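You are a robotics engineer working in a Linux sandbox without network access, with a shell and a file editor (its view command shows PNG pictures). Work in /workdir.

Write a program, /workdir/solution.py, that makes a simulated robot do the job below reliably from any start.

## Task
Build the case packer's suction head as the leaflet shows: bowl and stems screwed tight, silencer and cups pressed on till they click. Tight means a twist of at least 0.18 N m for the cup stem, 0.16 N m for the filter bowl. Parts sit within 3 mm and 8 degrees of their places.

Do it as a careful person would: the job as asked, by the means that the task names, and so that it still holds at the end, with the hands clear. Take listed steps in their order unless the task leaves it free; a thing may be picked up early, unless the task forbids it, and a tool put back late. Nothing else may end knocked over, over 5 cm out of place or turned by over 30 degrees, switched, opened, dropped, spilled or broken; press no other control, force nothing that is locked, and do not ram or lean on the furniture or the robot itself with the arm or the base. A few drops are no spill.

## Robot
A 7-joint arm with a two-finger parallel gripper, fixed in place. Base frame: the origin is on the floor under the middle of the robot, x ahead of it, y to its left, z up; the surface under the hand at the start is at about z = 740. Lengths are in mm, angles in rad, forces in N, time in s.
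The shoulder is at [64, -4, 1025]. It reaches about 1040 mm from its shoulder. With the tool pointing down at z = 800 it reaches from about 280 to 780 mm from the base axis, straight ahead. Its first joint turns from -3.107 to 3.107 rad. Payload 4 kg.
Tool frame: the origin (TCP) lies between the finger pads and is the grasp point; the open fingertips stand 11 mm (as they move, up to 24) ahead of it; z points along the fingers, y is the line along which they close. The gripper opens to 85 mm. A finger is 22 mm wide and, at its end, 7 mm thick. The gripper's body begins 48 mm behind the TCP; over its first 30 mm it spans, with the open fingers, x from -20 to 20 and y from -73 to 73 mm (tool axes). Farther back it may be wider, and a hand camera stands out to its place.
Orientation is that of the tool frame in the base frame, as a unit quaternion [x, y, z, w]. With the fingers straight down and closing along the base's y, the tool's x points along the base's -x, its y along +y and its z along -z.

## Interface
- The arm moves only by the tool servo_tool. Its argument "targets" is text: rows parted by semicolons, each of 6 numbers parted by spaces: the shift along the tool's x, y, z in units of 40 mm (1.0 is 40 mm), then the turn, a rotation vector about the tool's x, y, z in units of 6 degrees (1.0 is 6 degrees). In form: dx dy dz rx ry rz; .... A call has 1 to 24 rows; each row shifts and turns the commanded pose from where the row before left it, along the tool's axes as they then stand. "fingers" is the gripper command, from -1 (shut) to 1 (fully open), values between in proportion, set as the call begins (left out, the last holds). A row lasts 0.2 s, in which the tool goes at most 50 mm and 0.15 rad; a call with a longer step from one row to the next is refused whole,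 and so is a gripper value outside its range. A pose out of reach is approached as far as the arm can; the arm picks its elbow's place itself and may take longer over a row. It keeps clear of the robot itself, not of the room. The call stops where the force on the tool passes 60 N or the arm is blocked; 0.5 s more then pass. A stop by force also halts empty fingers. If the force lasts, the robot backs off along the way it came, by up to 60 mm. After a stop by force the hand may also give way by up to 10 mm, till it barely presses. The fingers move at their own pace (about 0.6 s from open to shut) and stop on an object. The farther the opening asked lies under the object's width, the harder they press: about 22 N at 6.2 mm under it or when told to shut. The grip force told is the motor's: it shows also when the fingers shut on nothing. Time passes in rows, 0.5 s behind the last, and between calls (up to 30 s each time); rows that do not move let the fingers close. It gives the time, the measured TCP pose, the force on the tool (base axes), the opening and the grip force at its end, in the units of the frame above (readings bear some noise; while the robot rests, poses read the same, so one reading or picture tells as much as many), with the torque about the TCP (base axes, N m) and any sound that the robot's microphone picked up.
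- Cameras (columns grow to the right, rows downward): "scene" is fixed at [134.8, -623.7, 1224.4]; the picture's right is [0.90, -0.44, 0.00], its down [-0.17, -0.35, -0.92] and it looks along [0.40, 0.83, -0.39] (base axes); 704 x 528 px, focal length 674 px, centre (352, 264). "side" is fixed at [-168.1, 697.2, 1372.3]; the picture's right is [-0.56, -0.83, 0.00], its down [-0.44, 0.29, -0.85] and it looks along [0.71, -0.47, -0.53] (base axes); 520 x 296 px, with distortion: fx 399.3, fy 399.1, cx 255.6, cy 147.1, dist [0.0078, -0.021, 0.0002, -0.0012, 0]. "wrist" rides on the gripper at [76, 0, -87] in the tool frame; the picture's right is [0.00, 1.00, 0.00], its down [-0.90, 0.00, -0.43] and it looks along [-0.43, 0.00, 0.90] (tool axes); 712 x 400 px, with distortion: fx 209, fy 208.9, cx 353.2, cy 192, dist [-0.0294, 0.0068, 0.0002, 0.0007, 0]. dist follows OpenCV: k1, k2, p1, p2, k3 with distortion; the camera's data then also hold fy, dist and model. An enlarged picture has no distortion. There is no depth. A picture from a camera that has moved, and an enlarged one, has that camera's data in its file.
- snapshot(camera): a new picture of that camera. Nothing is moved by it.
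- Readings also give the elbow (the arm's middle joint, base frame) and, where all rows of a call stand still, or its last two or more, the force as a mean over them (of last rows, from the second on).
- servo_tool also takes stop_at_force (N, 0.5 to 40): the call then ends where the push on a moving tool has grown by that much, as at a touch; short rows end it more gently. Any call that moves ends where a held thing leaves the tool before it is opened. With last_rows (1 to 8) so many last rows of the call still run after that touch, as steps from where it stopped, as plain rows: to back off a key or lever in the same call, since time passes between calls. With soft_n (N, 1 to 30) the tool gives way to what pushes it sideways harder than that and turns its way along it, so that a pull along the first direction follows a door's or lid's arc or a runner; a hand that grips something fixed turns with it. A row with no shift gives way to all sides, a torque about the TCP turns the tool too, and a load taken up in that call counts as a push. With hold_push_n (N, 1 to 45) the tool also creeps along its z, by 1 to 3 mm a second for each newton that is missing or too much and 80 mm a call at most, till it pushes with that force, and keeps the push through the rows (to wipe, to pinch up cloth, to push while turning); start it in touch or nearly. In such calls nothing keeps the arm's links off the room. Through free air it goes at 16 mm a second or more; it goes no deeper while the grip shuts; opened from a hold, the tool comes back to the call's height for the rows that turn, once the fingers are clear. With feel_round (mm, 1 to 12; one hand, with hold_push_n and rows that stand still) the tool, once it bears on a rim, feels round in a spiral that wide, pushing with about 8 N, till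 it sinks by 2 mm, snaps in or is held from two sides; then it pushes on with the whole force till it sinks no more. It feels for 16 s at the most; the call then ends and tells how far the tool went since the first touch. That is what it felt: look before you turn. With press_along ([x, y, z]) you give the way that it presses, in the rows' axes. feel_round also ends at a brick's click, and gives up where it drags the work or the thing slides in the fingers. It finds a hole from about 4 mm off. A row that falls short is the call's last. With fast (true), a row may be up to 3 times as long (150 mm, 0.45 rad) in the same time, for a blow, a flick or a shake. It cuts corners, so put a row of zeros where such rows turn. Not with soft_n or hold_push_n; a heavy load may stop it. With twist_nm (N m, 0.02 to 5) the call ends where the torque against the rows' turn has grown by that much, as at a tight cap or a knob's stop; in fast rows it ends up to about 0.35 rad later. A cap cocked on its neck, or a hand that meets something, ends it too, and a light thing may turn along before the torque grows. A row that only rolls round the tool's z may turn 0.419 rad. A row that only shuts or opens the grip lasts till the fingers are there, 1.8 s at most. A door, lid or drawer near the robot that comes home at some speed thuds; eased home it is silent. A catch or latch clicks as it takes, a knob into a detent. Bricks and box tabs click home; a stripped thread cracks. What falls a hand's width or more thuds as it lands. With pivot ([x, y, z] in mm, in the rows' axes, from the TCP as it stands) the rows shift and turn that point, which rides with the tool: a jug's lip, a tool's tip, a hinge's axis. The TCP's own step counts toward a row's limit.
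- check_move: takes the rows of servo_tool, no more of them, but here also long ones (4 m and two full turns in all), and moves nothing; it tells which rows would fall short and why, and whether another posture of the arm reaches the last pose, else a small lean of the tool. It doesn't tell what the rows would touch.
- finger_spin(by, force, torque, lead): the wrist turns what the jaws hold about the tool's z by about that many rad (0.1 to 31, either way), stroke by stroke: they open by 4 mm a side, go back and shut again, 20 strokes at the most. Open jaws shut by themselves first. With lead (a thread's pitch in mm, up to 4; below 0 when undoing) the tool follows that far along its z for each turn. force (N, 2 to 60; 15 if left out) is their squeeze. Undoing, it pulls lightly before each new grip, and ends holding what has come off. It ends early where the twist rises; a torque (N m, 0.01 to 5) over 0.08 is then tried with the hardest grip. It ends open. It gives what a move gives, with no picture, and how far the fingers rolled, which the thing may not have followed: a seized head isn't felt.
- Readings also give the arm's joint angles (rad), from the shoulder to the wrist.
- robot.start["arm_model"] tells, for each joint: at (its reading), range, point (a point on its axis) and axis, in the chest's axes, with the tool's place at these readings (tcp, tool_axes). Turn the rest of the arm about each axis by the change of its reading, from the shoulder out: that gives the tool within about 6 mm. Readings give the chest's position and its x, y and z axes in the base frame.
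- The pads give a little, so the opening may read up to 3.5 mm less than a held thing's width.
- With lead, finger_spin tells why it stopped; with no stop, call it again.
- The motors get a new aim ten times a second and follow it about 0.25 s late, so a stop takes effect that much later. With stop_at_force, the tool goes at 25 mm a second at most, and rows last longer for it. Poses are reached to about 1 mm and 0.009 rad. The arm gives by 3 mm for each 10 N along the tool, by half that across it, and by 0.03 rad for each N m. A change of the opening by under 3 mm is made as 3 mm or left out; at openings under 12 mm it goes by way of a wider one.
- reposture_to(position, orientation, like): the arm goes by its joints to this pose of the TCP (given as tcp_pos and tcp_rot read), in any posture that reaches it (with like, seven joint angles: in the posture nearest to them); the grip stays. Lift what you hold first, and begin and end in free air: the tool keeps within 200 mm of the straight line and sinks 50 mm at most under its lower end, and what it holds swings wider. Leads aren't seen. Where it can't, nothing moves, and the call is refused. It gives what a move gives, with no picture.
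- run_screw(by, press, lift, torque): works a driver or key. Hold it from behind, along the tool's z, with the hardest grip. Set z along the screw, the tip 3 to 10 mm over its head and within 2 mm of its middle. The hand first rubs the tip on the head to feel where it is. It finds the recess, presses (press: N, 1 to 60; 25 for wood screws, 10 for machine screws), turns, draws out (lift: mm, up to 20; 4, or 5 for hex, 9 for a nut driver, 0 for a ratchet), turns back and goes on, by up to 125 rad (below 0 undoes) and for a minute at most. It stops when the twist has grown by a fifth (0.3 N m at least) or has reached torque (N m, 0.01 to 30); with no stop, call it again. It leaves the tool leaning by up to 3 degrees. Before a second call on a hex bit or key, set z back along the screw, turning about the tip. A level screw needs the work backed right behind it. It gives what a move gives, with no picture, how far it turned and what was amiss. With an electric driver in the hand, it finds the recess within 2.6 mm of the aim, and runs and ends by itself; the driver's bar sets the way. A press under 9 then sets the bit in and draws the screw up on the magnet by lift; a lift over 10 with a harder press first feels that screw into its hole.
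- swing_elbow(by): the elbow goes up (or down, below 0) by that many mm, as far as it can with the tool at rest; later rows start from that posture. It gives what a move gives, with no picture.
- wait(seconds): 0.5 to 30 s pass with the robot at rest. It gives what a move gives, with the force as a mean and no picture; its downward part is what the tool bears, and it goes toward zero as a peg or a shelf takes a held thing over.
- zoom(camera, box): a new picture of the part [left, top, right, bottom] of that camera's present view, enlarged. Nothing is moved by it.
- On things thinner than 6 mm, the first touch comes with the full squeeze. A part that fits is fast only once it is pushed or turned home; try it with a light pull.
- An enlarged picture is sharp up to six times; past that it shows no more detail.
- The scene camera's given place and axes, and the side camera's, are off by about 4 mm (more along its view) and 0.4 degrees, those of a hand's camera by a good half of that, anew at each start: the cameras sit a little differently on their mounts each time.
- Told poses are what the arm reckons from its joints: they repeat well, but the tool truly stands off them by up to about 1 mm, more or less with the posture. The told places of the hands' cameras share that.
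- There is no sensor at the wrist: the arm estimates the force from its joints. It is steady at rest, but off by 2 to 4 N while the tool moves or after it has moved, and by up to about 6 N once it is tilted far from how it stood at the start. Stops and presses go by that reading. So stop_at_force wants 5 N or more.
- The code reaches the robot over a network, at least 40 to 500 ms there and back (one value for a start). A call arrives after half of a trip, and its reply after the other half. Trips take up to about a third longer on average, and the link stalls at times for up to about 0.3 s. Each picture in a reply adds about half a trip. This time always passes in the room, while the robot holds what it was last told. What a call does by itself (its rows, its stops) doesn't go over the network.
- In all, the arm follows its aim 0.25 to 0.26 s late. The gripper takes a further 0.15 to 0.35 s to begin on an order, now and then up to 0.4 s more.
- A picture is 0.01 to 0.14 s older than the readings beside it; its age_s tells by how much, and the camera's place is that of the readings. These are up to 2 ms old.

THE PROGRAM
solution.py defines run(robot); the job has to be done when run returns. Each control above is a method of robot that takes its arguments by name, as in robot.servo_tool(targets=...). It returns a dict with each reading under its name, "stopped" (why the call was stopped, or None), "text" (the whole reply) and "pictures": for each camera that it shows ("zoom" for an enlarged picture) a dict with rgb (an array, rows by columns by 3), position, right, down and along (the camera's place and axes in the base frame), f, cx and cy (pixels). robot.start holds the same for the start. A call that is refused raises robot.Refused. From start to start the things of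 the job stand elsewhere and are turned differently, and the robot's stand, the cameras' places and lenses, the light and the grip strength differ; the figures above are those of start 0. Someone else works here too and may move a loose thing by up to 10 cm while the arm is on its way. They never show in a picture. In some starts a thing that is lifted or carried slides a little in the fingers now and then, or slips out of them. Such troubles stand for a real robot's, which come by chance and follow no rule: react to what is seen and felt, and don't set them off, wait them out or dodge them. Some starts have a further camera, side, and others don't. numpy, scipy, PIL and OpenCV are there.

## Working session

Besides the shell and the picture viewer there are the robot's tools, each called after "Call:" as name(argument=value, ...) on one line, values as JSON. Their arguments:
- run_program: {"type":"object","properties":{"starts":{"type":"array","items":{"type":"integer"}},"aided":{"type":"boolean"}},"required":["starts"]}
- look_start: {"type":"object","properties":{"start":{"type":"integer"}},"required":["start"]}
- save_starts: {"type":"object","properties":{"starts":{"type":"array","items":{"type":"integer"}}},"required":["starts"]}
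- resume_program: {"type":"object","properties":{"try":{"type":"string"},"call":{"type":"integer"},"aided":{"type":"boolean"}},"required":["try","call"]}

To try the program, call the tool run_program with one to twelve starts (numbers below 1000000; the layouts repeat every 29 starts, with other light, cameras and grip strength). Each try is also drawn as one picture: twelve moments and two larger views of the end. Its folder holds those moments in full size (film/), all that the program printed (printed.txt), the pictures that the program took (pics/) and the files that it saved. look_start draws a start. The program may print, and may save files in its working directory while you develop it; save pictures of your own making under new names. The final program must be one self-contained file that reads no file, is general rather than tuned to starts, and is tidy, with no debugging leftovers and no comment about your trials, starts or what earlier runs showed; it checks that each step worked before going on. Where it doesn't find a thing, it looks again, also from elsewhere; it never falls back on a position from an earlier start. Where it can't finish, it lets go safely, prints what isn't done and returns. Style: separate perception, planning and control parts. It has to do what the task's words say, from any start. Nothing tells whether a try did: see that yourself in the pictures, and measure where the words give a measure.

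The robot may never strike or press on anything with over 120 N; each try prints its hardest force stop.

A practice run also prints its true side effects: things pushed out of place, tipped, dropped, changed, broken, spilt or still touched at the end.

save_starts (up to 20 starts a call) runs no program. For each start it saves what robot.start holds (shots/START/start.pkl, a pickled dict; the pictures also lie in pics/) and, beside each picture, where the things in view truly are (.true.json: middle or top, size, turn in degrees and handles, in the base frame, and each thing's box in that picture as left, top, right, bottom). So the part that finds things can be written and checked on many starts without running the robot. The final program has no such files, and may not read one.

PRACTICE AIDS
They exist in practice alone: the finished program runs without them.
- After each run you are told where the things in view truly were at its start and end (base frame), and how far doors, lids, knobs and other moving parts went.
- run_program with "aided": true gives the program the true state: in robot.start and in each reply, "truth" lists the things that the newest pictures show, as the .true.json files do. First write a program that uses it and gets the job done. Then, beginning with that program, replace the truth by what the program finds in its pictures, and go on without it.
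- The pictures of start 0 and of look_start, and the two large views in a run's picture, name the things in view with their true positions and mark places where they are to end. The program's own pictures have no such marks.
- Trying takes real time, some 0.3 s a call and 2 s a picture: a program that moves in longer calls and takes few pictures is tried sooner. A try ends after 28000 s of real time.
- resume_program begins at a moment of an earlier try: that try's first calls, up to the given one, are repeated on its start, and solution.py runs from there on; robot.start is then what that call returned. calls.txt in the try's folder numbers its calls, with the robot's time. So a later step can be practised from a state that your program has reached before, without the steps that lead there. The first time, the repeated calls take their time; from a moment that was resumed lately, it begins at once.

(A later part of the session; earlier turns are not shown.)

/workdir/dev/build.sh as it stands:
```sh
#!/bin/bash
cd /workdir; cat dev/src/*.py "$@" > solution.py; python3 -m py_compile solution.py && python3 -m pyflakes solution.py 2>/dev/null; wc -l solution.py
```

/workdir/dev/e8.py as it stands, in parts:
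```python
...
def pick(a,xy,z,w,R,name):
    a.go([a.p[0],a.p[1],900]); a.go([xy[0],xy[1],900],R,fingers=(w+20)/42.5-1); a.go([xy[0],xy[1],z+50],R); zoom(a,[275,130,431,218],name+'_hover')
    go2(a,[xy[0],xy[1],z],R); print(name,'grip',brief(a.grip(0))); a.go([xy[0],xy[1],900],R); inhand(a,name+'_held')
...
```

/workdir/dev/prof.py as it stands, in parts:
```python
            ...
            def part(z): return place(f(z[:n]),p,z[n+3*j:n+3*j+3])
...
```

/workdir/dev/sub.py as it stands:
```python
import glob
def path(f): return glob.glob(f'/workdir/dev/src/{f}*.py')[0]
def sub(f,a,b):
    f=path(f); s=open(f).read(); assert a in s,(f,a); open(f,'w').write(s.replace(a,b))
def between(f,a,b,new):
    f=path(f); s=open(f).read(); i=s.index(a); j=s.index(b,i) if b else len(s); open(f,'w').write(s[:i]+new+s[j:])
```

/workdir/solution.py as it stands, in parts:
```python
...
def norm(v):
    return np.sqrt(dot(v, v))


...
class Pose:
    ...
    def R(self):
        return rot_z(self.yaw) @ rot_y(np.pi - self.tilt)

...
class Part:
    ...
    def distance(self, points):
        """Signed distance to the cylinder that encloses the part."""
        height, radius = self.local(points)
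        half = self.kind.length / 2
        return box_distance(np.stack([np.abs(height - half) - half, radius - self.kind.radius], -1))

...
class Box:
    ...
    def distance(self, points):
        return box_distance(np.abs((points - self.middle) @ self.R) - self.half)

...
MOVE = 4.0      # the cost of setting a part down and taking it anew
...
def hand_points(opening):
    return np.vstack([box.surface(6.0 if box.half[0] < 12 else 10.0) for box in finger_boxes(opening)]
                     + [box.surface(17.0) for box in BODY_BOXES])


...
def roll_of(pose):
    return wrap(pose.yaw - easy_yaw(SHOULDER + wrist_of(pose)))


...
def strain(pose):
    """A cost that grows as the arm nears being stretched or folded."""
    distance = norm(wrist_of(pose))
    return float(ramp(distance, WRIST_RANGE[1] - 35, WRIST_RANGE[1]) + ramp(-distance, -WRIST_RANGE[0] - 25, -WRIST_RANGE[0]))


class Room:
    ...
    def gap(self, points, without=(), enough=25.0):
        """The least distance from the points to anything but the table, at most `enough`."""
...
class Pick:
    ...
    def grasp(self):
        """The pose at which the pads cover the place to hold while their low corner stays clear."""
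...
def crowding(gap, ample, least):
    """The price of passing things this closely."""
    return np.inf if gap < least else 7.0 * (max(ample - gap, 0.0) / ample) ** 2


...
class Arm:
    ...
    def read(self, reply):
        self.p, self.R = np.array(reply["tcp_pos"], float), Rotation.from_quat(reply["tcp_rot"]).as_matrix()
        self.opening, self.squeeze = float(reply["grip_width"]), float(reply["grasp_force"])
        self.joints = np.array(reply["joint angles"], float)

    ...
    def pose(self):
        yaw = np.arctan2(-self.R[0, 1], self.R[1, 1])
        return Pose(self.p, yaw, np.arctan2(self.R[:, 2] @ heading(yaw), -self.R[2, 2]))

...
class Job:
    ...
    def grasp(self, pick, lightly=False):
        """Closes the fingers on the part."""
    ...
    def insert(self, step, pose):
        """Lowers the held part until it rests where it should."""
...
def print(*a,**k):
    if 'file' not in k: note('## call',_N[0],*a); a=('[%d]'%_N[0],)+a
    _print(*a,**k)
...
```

View /tmp/m.png

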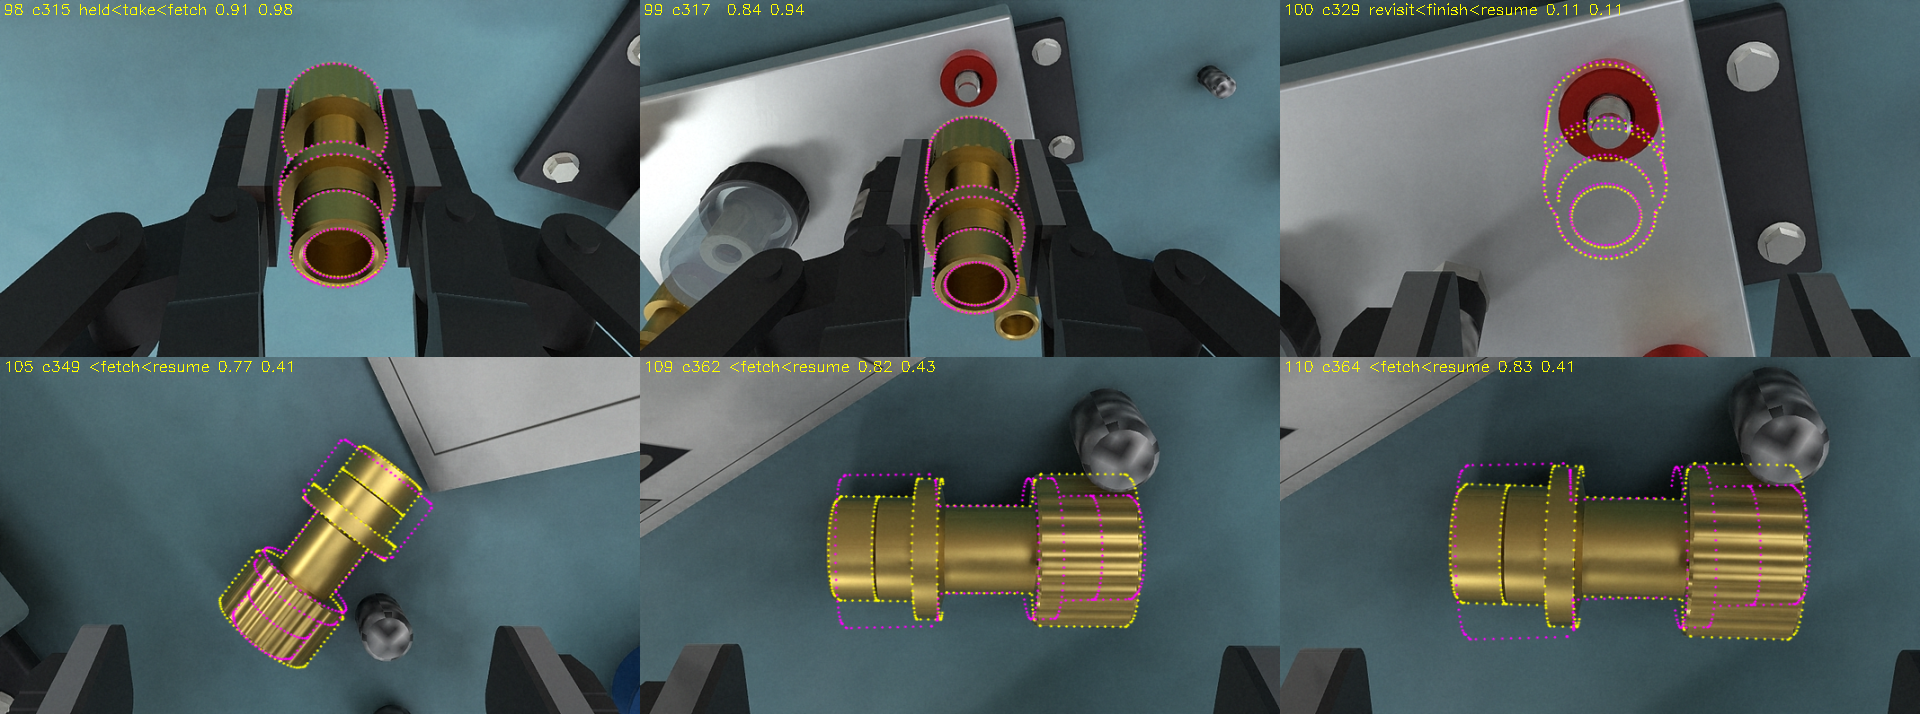

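```bash
cd /workdir; sed -n 60,348p dev/src/g_plan.py; sed -n '/^def plan_looks/,$p' dev/src/g_plan.py
```

```text
                - np.arctan2(FOREARM * np.sin(elbow), UPPER_ARM + FOREARM * cosine))
    hand = (rot_z(base) @ rot_y(shoulder + elbow)).T @ pose.R @ rot_z(np.pi)
    swivel, bend = -np.arctan2(hand[1, 2], hand[0, 2]), np.arccos(np.clip(hand[2, 2], -1, 1))
    roll = -np.arctan2(hand[2, 1], -hand[2, 0])
    if abs(swivel) > np.pi / 2:
        swivel, bend, roll = wrap(swivel + np.pi), -bend, wrap(roll + np.pi)
    return np.array([base, shoulder, 0.0, elbow, swivel, bend, roll])


def reachable(pose):
    joints = joints_for(pose)
    return (WRIST_RANGE[0] < norm(wrist_of(pose)) < WRIST_RANGE[1] and abs(roll_of(pose)) < MAX_ROLL
            and abs(joints[5]) < WRIST_BEND_LIMIT and abs(joints[6]) < 2.6)


def strain(pose):
    """A cost that grows as the arm nears being stretched or folded."""
    distance = norm(wrist_of(pose))
    return float(ramp(distance, WRIST_RANGE[1] - 35, WRIST_RANGE[1]) + ramp(-distance, -WRIST_RANGE[0] - 25, -WRIST_RANGE[0]))


class Room:
    """What the robot knows of the table and the things on it."""

    def __init__(self, plate, furniture, table):
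        self.plate, self.furniture, self.table = plate, furniture, table
        self.loose, self.mounted = [], []

    @property
    def fixed(self):
        return self.plate.boxes + self.plate.fittings + self.furniture + self.mounted

    def on_table(self, point, margin):
        return cv2.pointPolygonTest(self.table, (float(point[0]), float(point[1])), True) > margin

    def add(self, part):
        self.remove(part)
        self.loose.insert(0, part)

    def remove(self, part):
        self.loose = [other for other in self.loose if norm(other.middle - part.middle) > 6]

    def in_front_of(self, part, eye):
        """The known things that may hide some of a loose part from there."""
        support = self.support(part)
        upright = [thing for thing in self.plate.fittings + self.mounted
                   if not support or norm((thing.middle - eye)[:2]) < norm((part.middle - eye)[:2])]
        return [thing for thing in [self.plate.slab] + upright if thing not in support]

    def at_site(self, point):
        """The fittings and mounted parts that stand at that place, from the lowest up."""
        return [part for part in self.plate.fittings + self.mounted if norm((part.foot - point)[:2]) < 5]

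    def support(self, part):
        """What a loose part rests on, other than the table."""
        return [self.plate.slab] + self.at_site(part.middle) if part.bottom > PLATE_Z - 10 else []

    def gap(self, points, without=(), enough=25.0):
        """The least distance from the points to anything but the table, at most `enough`."""
        points = points[np.argsort(points[:, 2])]
        low, high = points.min(0), points.max(0)
        for thing in self.fixed + self.loose:
            extent = (np.abs(thing.R) @ thing.half if isinstance(thing, Box)
                      else np.abs(thing.axis) * thing.kind.length / 2 + thing.kind.radius)
            reach = extent + max(enough, 0.0)
            if (thing.middle + reach > low).all() and (thing.middle - reach < high).all() and thing not in without:
                near = points[:np.searchsorted(points[:, 2], thing.middle[2] + reach[2]) + 1]
                enough = min(enough, thing.distance(near).min())
        return enough

    def hand_gap(self, pose, opening, held=None, without=(), enough=25.0):
        """The room left round the hand and what it holds (given in the tool's frame)."""
        points = hand_points(round(opening))
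        behind_pads = points[points[:, 2] < fingertip(opening) - 30]
        enough = min(enough, pose.p[2] + (behind_pads @ pose.R[2]).min() - TABLE_Z)
        if held is not None:
            points = np.vstack([points, held.circles(held.kind.profile, 12).reshape(-1, 3)])
        return self.gap(pose.p + points @ pose.R.T, without, enough)


@dataclass
class Pick:
    """A way to take a part.

    `lean` is the tool's tilt that sets it down as wanted, `slack` how much wider than the part the
    fingers open, `aside` how far they stand off its middle. A shallow grip uses the pads' very ends.
    """
    part: Part
    yaw: float
    tilt: float
    lean: float
    endwise: bool = False
    slack: float = 16.0
    aside: float = 0.0
    shallow: bool = False

    @property
    def width(self):
        return self.part.kind.length if self.endwise else HANDLING[self.part.kind].width

    @property
    def opening(self):
        return min((self.part.kind.length if self.endwise else 2 * self.part.kind.radius) + self.slack, WIDE_OPEN)

    @property
    def ready_to_mount(self):
        return self.part.upright and self.tilt == 0.0 and self.aside == 0.0 and not self.shallow

    @cached_property
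    def grasp(self):
        """The pose at which the pads cover the place to hold while their low corner stays clear."""
        part, how = self.part, HANDLING[self.part.kind]
        sin, cos = abs(np.sin(self.tilt)), np.cos(self.tilt)
        if part.lies:
            height, overlap = part.kind.length / 2 if self.endwise else how.lying_height, 7.0
        else:
            height, overlap = how.height if part.upright else part.kind.length / 2, how.overlap
        overlap = 2.5 if self.shallow else overlap
        spare = part.at(height)[2] - part.bottom - TIP_CLEARANCE
        share = min(1.0, spare / (overlap * cos + PAD_HALF * sin))
        overlap, inset = share * overlap, share * PAD_HALF
        if part.lies and self.lean != self.tilt and not part.kind.flat:
            height = max(height, overlap * sin + (2 * PAD_HALF - inset) * cos + 2.0)
        x, _, z = Pose(STILL, self.yaw, self.tilt).R.T
        return Pose(part.at(height) - (fingertip(self.width) - overlap) * z
                    + np.sign(self.tilt) * (inset - PAD_HALF) * x + self.aside * heading(self.yaw), self.yaw, self.tilt)

    @cached_property
    def standoff(self):
        """The pose from which the camera sees the whole part beyond the fingertips."""
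        grasp = self.grasp
        held = self.part.into(grasp)
        nearest = held.circles(held.kind.profile, 12)[..., 2].min()
        return grasp.backed(fingertip(self.opening) - nearest + 16.0)


def pick_options(part):
    """All ways to take the part, each with a cost for the moves that it leaves to be done."""
    def moves_only(cost, pick):
        asides = (0.0, 7.0, -7.0) if abs(pick.tilt) < 0.45 else (0.0,)
        return [(cost + abs(pick.tilt) + 0.2 * abs(aside), replace(pick, aside=aside)) for aside in asides]

    tilts = np.radians([0, 12, -12, 24, -24, 32, -36, 40, -45, -54, -61])
    options = []
    if part.lies:
        for way in [part] + ([replace(part, axis=-part.axis)] if part.kind.reversible else []):
            for sign, yaw in ((1, way.yaw), (-1, way.yaw + np.pi)):
                for tilt in tilts:
                    lean = tilt + sign * (TOPPLING_SLANT if part.kind.flat else np.pi / 2 - np.arcsin(way.axis[2]))
                    options.append((MOVE + abs(tilt) + abs(lean) ** 2 - 1.2, Pick(way, yaw, tilt, lean)))
                    options += moves_only(2 * MOVE, Pick(way, yaw, tilt, tilt))
                    if not part.kind.soft:
                        options += moves_only(2 * MOVE + 1, Pick(way, yaw + np.pi / 2, tilt, tilt, endwise=True))
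                    options += [(2 * MOVE + 1 + abs(tilt) + 4 * abs(skew),
                                 Pick(way, yaw + skew, tilt, tilt, slack=16 + 45 * abs(skew)))
                                for skew in (0.22, -0.22, 0.44, -0.44)]
    else:
        for yaw in easy_yaw(part.middle) + np.radians(np.arange(-105, 106, 15)):
            options += [(0.0, Pick(part, yaw, 0.0, 0.0))] if part.upright else []
            for tilt in tilts:
                options += moves_only(MOVE if part.upright else 3 * MOVE, Pick(part, yaw, tilt, tilt))
                if tilt and not part.upright:
                    lean = tilt - np.sign(tilt) * (np.pi / 2 + lying_rise(part.kind))
                    options.append((2 * MOVE, Pick(part, yaw, tilt, lean)))
    return [(cost, pick) for cost, pick in options if LEAN_RANGE[0] < pick.lean < LEAN_RANGE[1]]


def tight_options(part, plate):
    """More finely graded ways that only get a part out of a tight place."""
    if part.lies:
        moves, tilts, asides = 2, (0, 7, -7, 16, -16), (0.0, 8.0, -8.0)
        ways = [(part.yaw + quarter * np.pi / 2 + skew, quarter % 2 == 1, abs(skew))
                for quarter in range(0, 4, 2 if part.kind.soft else 1) for skew in np.linspace(-0.6, 0.6, 9)]
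    else:
        moves, tilts, asides = 1 if part.upright else 3, (0, 3, -3, 6, -6, 9, -9, 16, -16), (0.0, 4.0, -4.0, 8.0, -8.0)
        ways = [(plate.yaw + quarter * np.pi / 2, False, 0.0) for quarter in range(4)]
    return [(moves * MOVE + 1.5 + abs(tilt) + 0.2 * abs(aside) + 4 * skew + shallow,
             Pick(part, yaw, tilt, tilt, endwise, 16 + (15 if endwise else 45) * skew, aside, shallow))
            for yaw, endwise, skew in ways if skew < 0.35 or not endwise
            for tilt in np.radians(tilts) for aside in asides for shallow in (False, True)]


def lying_rise(kind):
    return np.arcsin(Part.lying(kind, (0.0, 0.0), 0.0, 0.0).axis[2])


def cheapest(options, price):
    """The option with the least sum of its own cost and its price, which is never below zero."""
    best, best_total = None, np.inf
    for cost, option in sorted(options, key=lambda entry: entry[0]):
        if cost >= best_total:
            break
        total = cost + price(option)
        if total < best_total:
            best, best_total = option, total
    return best, best_total


def crowding(gap, ample, least):
    """The price of passing things this closely."""
    return np.inf if gap < least else 7.0 * (max(ample - gap, 0.0) / ample) ** 2


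def plan_pick(room, part, shunned=(), dearest=np.inf, ignoring=()):
    """The best way to take the part, and its cost; shunned are poses that the arm failed to reach."""
    def price(pick):
        grasp = pick.grasp
        if not (reachable(grasp) and reachable(pick.standoff)) or is_among(grasp, shunned):
            return np.inf
        gap, standoff, held = 9.0, pick.standoff, pick.part.into(grasp)
        for pose, carried in ((grasp, None), (standoff, held), (grasp.backed(15.0), None),
                              (standoff.shifted(20 * UP), held), (standoff.shifted(45 * UP), held)):
            gap = room.hand_gap(pose, pick.opening, carried, [part, *room.support(part), *ignoring], gap)
            if gap < 0.5:
                return np.inf
        return crowding(gap, 9.0, 0.5) + crowding(gap, 2.5, 0.5) + 0.3 * abs(roll_of(grasp)) + strain(grasp)

    options = [option for option in pick_options(part) + tight_options(part, room.plate) if option[0] < dearest]
    return cheapest(options + [(cost + 0.8, replace(pick, slack=pick.slack - 8)) for cost, pick in options], price)


def plan_fetch(room, parts, hand, shunned):
    """The best way to take one of the parts, else a neighbour that is in the way; those on the plate go first."""
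    def best(candidates):
        plans = [plan_pick(room, part, shunned) for part in candidates]
        plans = [(cost + norm(pick.part.middle - hand.p) / 1000 - 20 * bool(room.support(pick.part)), pick)
                 for pick, cost in plans if pick]
        return min(plans, key=lambda plan: plan[0])[1] if plans else None

    return best(parts) or best(other for part in parts for other in room.loose
                               if other is not part and norm(other.middle - part.middle) < 110
                               and plan_pick(room, part, shunned, ignoring=[other])[0])


def is_among(pose, others):
    return any(abs(wrap(pose.yaw - other.yaw)) < 0.2 and abs(pose.tilt - other.tilt) < 0.1
               and norm((pose.p - other.p)[:2]) < 70 for other in others)


def plan_set_down(room, held, width, lean, start, shunned=()):
    """The pose that rests the held part on a free spot where it is easy to take again."""
    def price(pose):
        gap = 20.0
        for step, opening in ((pose, width + 14), (pose.shifted(35 * UP), width), (pose.backed(50.0), width + 14)):
            gap = room.hand_gap(step, opening, enough=gap)
        resting = held.out_of(pose)
        if gap < 4.0 or resting.upright:
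            return crowding(gap, 20.0, 4.0)
        moves_left = 1 if resting.lies else 2
        return crowding(gap, 20.0, 4.0) + plan_pick(room, resting, shunned, (moves_left + 0.9) * MOVE)[1] - moves_left * MOVE

    options = []
    for radius in np.arange(380.0, 700.0, 35.0):
        for azimuth in np.radians(np.arange(-54, 55, 4.5)):
            spot = radius * heading(azimuth) + (TABLE_Z + 15) * UP
            free = room.gap(np.array([spot, spot + 25 * UP]), enough=110.0)
            if free < 45 or not room.on_table(spot, 90) or any(norm((spot - bad.p)[:2]) < 90 for bad in shunned):
                continue
            for roll in (0.0, 0.55, -0.55, 1.1, -1.1, 1.6, -1.6):
                pose = Pose(spot, easy_yaw(spot) + roll, lean)
                resting = held.out_of(pose)
                pose = pose.shifted(np.r_[(spot - resting.middle)[:2], TABLE_Z - resting.bottom])
                if all(map(reachable, (pose, pose.shifted(60 * UP), pose.backed(50.0)))):
                    way = norm(spot - start.p) + norm(spot[:2] - room.plate.xy)
                    options.append((way / 400 + (110 - free) / 25 + 0.6 * abs(roll) + 2 * strain(pose), pose))
    return cheapest(options, price)[0]


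def plan_mount(room, seated, held, opening):
    """The pose, straight from above, that puts the held part where it is to sit."""
    def price(pose):
        return crowding(room.hand_gap(pose, opening, without=room.support(seated), enough=10.0), 10.0, -3.0)

    options = []
    for roll in np.radians(np.arange(-90, 91, 15)):
        pose = Pose(seated.foot, easy_yaw(seated.foot) + roll)
        pose = pose.shifted(seated.foot - held.out_of(pose).foot)
        if reachable(pose) and reachable(pose.shifted(60 * UP)):
            options.append((0.5 * abs(roll), pose))
    return cheapest(options, price)[0]


def plan_nudge(room, part, yaw):
    """A pick round a part on its site, crosswise to that yaw and as wide as there is room for; or None."""
    picks = [Pick(part, yaw + turn, 0.0, 0.0, slack=slack) for slack in (44, 28, 14) for turn in (np.pi / 2, -np.pi / 2)]
    return next((pick for pick in picks if reachable(pick.grasp) and reachable(pick.grasp.shifted(60 * UP))
                 and room.hand_gap(pick.grasp, pick.opening, without=room.support(part)) > 2.0), None)


def plan_looks(room, point):
    """Poses for wide views of a place from two sides."""
    poses = []
    for roll in (0.55, -0.55):
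        options = []
        for height in (270.0, 320.0):
            for tilt in np.radians([-10, -22, -34]):
                for back in (0.0, 70.0, 140.0):
                    yaw = easy_yaw(point) + roll
                    spot = np.array([*point[:2], TABLE_Z + height]) + (back - 30) * heading(yaw)
                    pose = camera_at(spot, yaw, tilt)
                    if reachable(pose):
                        options.append((height / 100 + abs(tilt + back / 300 + 0.15) * 3 + back / 70, pose))
        best = cheapest(options, lambda pose: crowding(room.hand_gap(pose, WIDE_OPEN), 25.0, 15.0))[0]
        poses += [best] if best else []
    return poses


def settled(part):
    """How a part that is let go on the table will rest."""
    if part.lies:
        return Part.lying(part.kind, part.middle, part.yaw, TABLE_Z)
    return Part(part.kind, np.r_[part.middle[:2], TABLE_Z + part.kind.length / 2], UP if part.upright else -UP)


def centred(held, endwise):
    """The part, in the tool's frame, after the closing pads have centred and squared it."""
    axis = np.array([0.0, np.sign(held.axis[1]), 0.0]) if endwise else unit(held.axis * (1, 0, 1))
    return Part(held.kind, held.middle * (1, 0, 1), axis)


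def squared_up(held, lean):
    """The lean nearest to the given one at which the held part would rest as it is let go."""
    pose = Pose(STILL, 0.0, lean)
    now = held.out_of(pose)
    if abs(now.axis[1]) > 0.7 or held.kind.flat:
        return lean
    wanted = settled(now).axis
    return float(np.clip(lean + wrap(np.arctan2(wanted[2], wanted[0]) - np.arctan2(now.axis[2], now.axis[0])),
                         *LEAN_RANGE))


def adapted(room, pick, seen):
    """The pick for the part as a close look shows it, or None if it has to be planned anew."""
    if seen.axis @ pick.part.axis < 0.9:
        return None
    pick = replace(pick, part=seen, yaw=pick.yaw + (wrap(seen.yaw - pick.part.yaw) if seen.lies else 0.0))
    clear = room.hand_gap(pick.grasp, pick.opening, without=room.support(seen)) >= 0.5
    return pick if clear and reachable(pick.grasp) and reachable(pick.standoff) else None
```

```bash
cd /workdir; cat dev/src/a_geom.py; sed -n '136,$p' dev/src/b_model.py
```

```text
"""Builds the case packer's suction head: filter, bowl, silencer, rings, stems, strainers, cups.

Lengths are in mm, angles in rad, forces in N; positions are in the robot's base frame.
"""
from contextlib import suppress
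from copy import copy
from dataclasses import dataclass, replace
from functools import cached_property, lru_cache

import cv2
import numpy as np
from scipy.optimize import least_squares
from scipy.spatial.transform import Rotation

cv2.setNumThreads(1)
cv2.ipp.setUseIPP(False)

# ======================================================================================
# Geometry
# ======================================================================================

UP = np.array([0.0, 0.0, 1.0])
STILL = np.zeros(3)


def dot(a, b):
    return np.einsum("...i,...i->...", a, b)


def norm(v):
    return np.sqrt(dot(v, v))


def unit(v):
    return v / np.maximum(norm(v), 1e-12)[..., None]


def wrap(angle):
    return (angle + np.pi) % (2 * np.pi) - np.pi


def heading(yaw):
    return np.array([np.cos(yaw), np.sin(yaw), 0.0])


def rot(vector):
    return cv2.Rodrigues(np.asarray(vector, float))[0]


def rot_y(angle):
    return rot([0.0, angle, 0.0])


def rot_z(angle):
    return rot([0.0, 0.0, angle])


def across(axis):
    """Two unit vectors, as rows, at right angles to the axis and to each other."""
    x, y, z = axis
    yaw = np.arctan2(y, x)
    cos, sin = np.cos(yaw), np.sin(yaw)
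    return np.array([[sin, -cos, 0.0], [z * cos, z * sin, -np.hypot(x, y)]])


@lru_cache(maxsize=None)
def unit_circle(samples):
    turn = np.linspace(0, 2 * np.pi, samples, endpoint=False)
    return np.stack([np.cos(turn), np.sin(turn)], 1)


@dataclass(eq=False)
class Pose:
    """A tool pose whose fingers close along a level line.

    The camera stands opposite heading(yaw). With tilt > 0 the fingers lean toward
    heading(yaw) and the camera is on the low side.
    """
    p: np.ndarray
    yaw: float
    tilt: float = 0.0

    @cached_property
    def R(self):
        return rot_z(self.yaw) @ rot_y(np.pi - self.tilt)

    def shifted(self, by):
        return Pose(self.p + by, self.yaw, self.tilt)

    def at_height(self, z):
        return self.shifted((z - self.p[2]) * UP)

    def backed(self, distance):
        return self.shifted(-distance * self.R[:, 2])


    def out_of(self, pose):
        """The part, given in the tool's frame, in the room."""
        return Part(self.kind, pose.p + pose.R @ self.middle, pose.R @ self.axis)

    def local(self, points):
        """Height along the axis and distance from it."""
        offset = points - self.foot
        height = offset @ self.axis
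        return height, np.sqrt(np.maximum(dot(offset, offset) - height ** 2, 0.0))

    def contains(self, points, skin=0.0):
        height, radius = self.local(points)
        return radius < np.minimum(self.kind.radius_at(height - skin), self.kind.radius_at(height + skin)) - skin

    def distance(self, points):
        """Signed distance to the cylinder that encloses the part."""
        height, radius = self.local(points)
        half = self.kind.length / 2
        return box_distance(np.stack([np.abs(height - half) - half, radius - self.kind.radius], -1))

    def circles(self, nodes, samples):
        """Points of the circles (height, radius), as [circle, sample, xyz]."""
        heights, radii = np.array(nodes, float).T[:, :, None, None]
        return self.foot + heights * self.axis + radii * (unit_circle(samples) @ across(self.axis))

    def bounds(self, margin):
        """Points that enclose the part with a margin."""
        radius = self.kind.radius + margin
        return self.circles([(-margin / 2, radius), (self.kind.length + margin / 2, radius)], 8).reshape(-1, 3)


def box_distance(excess):
    """Signed distance to a box, from how far each coordinate lies beyond the half size."""
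    return norm(np.maximum(excess, 0.0)) + np.minimum(np.maximum.reduce(np.moveaxis(excess, -1, 0).copy()), 0.0)


@dataclass(eq=False)
class Box:
    middle: np.ndarray
    R: np.ndarray
    half: np.ndarray

    @staticmethod
    def level(xy, yaw, half, low, high):
        return Box(np.array([xy[0], xy[1], (low + high) / 2]), rot_z(yaw), np.array([*half, (high - low) / 2]))

    def distance(self, points):
        return box_distance(np.abs((points - self.middle) @ self.R) - self.half)

    def corners(self, margin=0.0):
        signs = np.array([(x, y, z) for x in (-1, 1) for y in (-1, 1) for z in (-1, 1)])
        return self.middle + (signs * (self.half + margin)) @ self.R.T

    def out_of(self, pose):
        return Box(pose.p + pose.R @ self.middle, pose.R @ self.R, self.half)

    def surface(self, spacing):
        grids = [np.linspace(-h, h, int(np.ceil(2 * h / spacing)) + 1) for h in self.half]
        points = np.stack(np.meshgrid(*grids), -1).reshape(-1, 3)
        return self.middle + points[(np.abs(points) > self.half - 1e-6).any(1)] @ self.R.T


@dataclass(eq=False)
class Plate:
    """The manifold plate; heading(yaw) points to the end that has the collar."""
    xy: np.ndarray
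    yaw: float

    def point(self, xy, height=0.0):
        return np.array([*self.xy, PLATE_Z + height]) + rot_z(self.yaw) @ np.array([*xy, 0.0])

    def covers(self, point, margin=0.0):
        return (np.abs(rot_z(-self.yaw)[:2, :2] @ (point[:2] - self.xy)) < PLATE_HALF + margin).all()

    @cached_property
    def slab(self):
        return Box.level(self.xy, self.yaw, PLATE_HALF + 0.5, PLATE_Z - PLATE_THICK, PLATE_Z)

    @cached_property
    def boxes(self):
        return [self.slab, Box.level(self.xy, self.yaw, FOOT_HALF, TABLE_Z, TABLE_Z + 9),
                Box.level(self.xy, self.yaw, (85.0, FOOT_HALF[1]), TABLE_Z, PLATE_Z)]

    @cached_property
    def fittings(self):
        return [Part.standing(kind, self.point(xy)) for kind, xy in
                [(STUD, stud) for stud in STUDS] + [(COLLAR, POST), (PIN, POST), (HEX_NIPPLE, NIPPLE)]]


CAMERA_IN_TOOL = np.array([75.7, 0.0, -87.0])
PAD_HALF = 11.0
WIDE_OPEN = 85.0


def fingertip(opening):
    """How far the fingertips stand ahead of the TCP."""
    return np.sqrt(57.15 ** 2 - (opening / 2 - 5.7) ** 2) - 32.7


def span_box(x, y, z):
    low, high = np.array([x, y, z], float).T
    return Box((low + high) / 2, np.eye(3), np.abs(high - low) / 2)


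def link_box(start, end, half_width, radius):
    """The box round a link between two pins (y, z)."""
    start, end = np.array([0.0, *start]), np.array([0.0, *end])
    along, x = unit(end - start), heading(0.0)
    return Box((start + end) / 2, np.stack([x, np.cross(along, x), along], 1),
               np.array([half_width, radius, norm(end - start) / 2 + radius]))


def finger_boxes(opening):
    """The palm, the fingers and their links in the tool's frame."""
    tip, half = fingertip(opening), opening / 2
    boxes = [span_box((-19, 19), (-22, 22), (-96, -48)), span_box((-20, 20), (-43, 43), (-96, -66))]
    for side in (-1, 1):
        joint, knuckle = (side * (half + 7.5), tip - 44.5), (side * (half + 25.5), tip - 51)
        crank = (side * (55 + 7 * opening / WIDE_OPEN), -64 - 23 * opening / WIDE_OPEN)
        boxes += [span_box((-PAD_HALF, PAD_HALF), (side * half, side * (half + 7.5)), (tip - 38, tip)),
                  span_box((-7.5, 7.5), (side * half, side * (half + 13.5)), (tip - 42, tip - 5)),
                  link_box(joint, knuckle, 13.5, 6.5), link_box(knuckle, crank, 13.5, 6.5),
                  link_box(joint, (side * 13.2, -77.5), 19.5, 6.5)]
    return boxes


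BODY_BOXES = [span_box((-38, 38), (-40, 40), (-145, -96)),
              span_box((-62, -38), (-18, 18), (-124, -78)),
              span_box((38, 98), (-22, 22), (-130, -78)),
              span_box((38, 84), (-46, 46), (-180, -143)),
              span_box((-44, 44), (-44, 44), (-355, -145))]

SHOULDER = np.array([60.0, 0.0, 1024.6])
UPPER_ARM, FOREARM, WRIST_TO_TCP = 420.8, 314.4, 309.5
WRIST_RANGE = (262.0, 724.0)
WRIST_BEND_LIMIT = 1.93
```

```bash
cd /workdir; cat > /tmp/p4.py <<'E'
import sys; sys.path.insert(0,'/workdir/dev')
from sub import *
sub('g','''        return self.gap(pose.p + points @ pose.R.T, without, enough)
''','''        return self.gap(pose.p + points @ pose.R.T, without, enough)

    def in_the_jaws(self, pick):
        """Whether the closing fingers would meet another loose part."""
        near = [other for other in self.loose if 6 < norm(other.middle - pick.part.middle) < 80]
        return any(other.distance(pick.grasp.p + hand_points(round(opening)) @ pick.grasp.R.T).min() < 0
                   for other in near for opening in (pick.width, (pick.width + pick.opening) / 2))
''')
sub('g','''        return crowding(gap, 9.0, 0.5) + crowding(gap, 2.5, 0.5) + 0.3 * abs(roll_of(grasp)) + strain(grasp)
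''','''        return (crowding(gap, 9.0, 0.5) + crowding(gap, 2.5, 0.5) + 3 * MOVE * room.in_the_jaws(pick)
                + 0.3 * abs(roll_of(grasp)) + strain(grasp))
''')
E
python /tmp/p4.py; awk 'length>120{print FILENAME":"FNR": "$0}' dev/src/*.py | sed 's#dev/src/##'; dev/build.sh; python - <<'E'
import ast,re,collections
src=open('/workdir/solution.py').read(); t=ast.parse(src)
names=collections.Counter(re.findall(r'[A-Za-z_]\w*',src))
for n in ast.walk(t):
    if isinstance(n,(ast.FunctionDef,ast.ClassDef)) and names[n.name]<2: print('unused',n.name)
    if isinstance(n,ast.Name) and isinstance(n.ctx,ast.Store) and names[n.id]<2: print('unused var',n.id)
    if isinstance(n,ast.FunctionDef):
        used={m.id for m in ast.walk(n) if isinstance(m,ast.Name) and isinstance(m.ctx,ast.Load)}
        for a in n.args.args:
            if a.arg not in used and a.arg!='self': print('unused arg',n.name,a.arg)
        for m in ast.walk(n):
            if isinstance(m,ast.Name) and isinstance(m.ctx,ast.Store) and m.id not in used and m.id!='_': print('unused local',n.name,m.id)
E
grep -n "#" solution.py | grep -v "# ===\|# ----" | wc -l
```

```text
g_plan.py:78:     return float(ramp(distance, WRIST_RANGE[1] - 35, WRIST_RANGE[1]) + ramp(-distance, -WRIST_RANGE[0] - 25, -WRIST_RANGE[0]))
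g_plan.py:316:         return crowding(gap, 20.0, 4.0) + plan_pick(room, resting, shunned, (moves_left + 0.9) * MOVE)[1] - moves_left * MOVE
g_plan.py:351:     picks = [Pick(part, yaw + turn, 0.0, 0.0, slack=slack) for slack in (44, 28, 14) for turn in (np.pi / 2, -np.pi / 2)]
g_plan.py:431:     for roll, height, aside in ((-90, 235, 0), (0, 235, -105), (0, 235, 105), (90, 235, 0), (45, 160, 0), (-45, 160, 0)):
2244 solution.py
unused var KIT
31
```

```bash
cd /workdir; ls dev dev/src; awk 'length>120{print FILENAME": "FNR": "length}' dev/src/*.py; grep -n "KIT" dev/src/*.py dev/*.py
```

```text
dev:
audit.py
base.py
build.sh
dbg.py
e1.py
e2.py
e3.py
e4.py
e5.py
e6.py
e7.py
e8.py
e9.py
ev.py
lay.py
lg.sh
lm.py
lq.sh
m1.py
m2.py
m3.py
mc.py
mkstate.py
mont.py
off.py
ol.py
prof.py
pv.py
qs.py
s1.py
src
src_bak1
src_bak2
src_bak3
src_bak4
src_bak5
state.py
sub.py
t1.py
t2.py
t3.py
t4.py
t5.py
t6.py
t7.py
t_cal.py
t_col.py
t_cup.py
x1.py
x2.py
x3.py
x4.py
x5.py
x6.py

dev/src:
a_geom.py
b_model.py
c_view.py
d_edges.py
e_detect.py
f_room.py
g_plan.py
h_arm.py
i_job.py
dev/src/g_plan.py: 78: 126
dev/src/g_plan.py: 316: 125
dev/src/g_plan.py: 351: 121
dev/src/g_plan.py: 431: 121
dev/src/b_model.py:63:KIT = (ELEMENT, BOWL, SILENCER, RING, STEM, STRAINER, CUP)
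dev/ev.py:34:    print('; '.join('%s %d/%d f%d'%(k.name.split()[-1],C[k.name,'ok'],C[k.name,'n'],C[k.name,'false']) for k in KIT))
dev/mc.py:12:    g=np.random.default_rng(seed); kind=KIT[seed%7]
dev/mc.py:33:    for k in KIT:
dev/ol.py:20:KINDS={k.name:k for k in KIT+(STUD,COLLAR,PIN,HEX_NIPPLE)}
dev/t5.py:12:    parts=merge_sightings(per); print(round(time.time()-t,1),{k.name:sum(p.kind is k for p in parts) for k in KIT})
dev/x1.py:4:    for kind in KIT:
```

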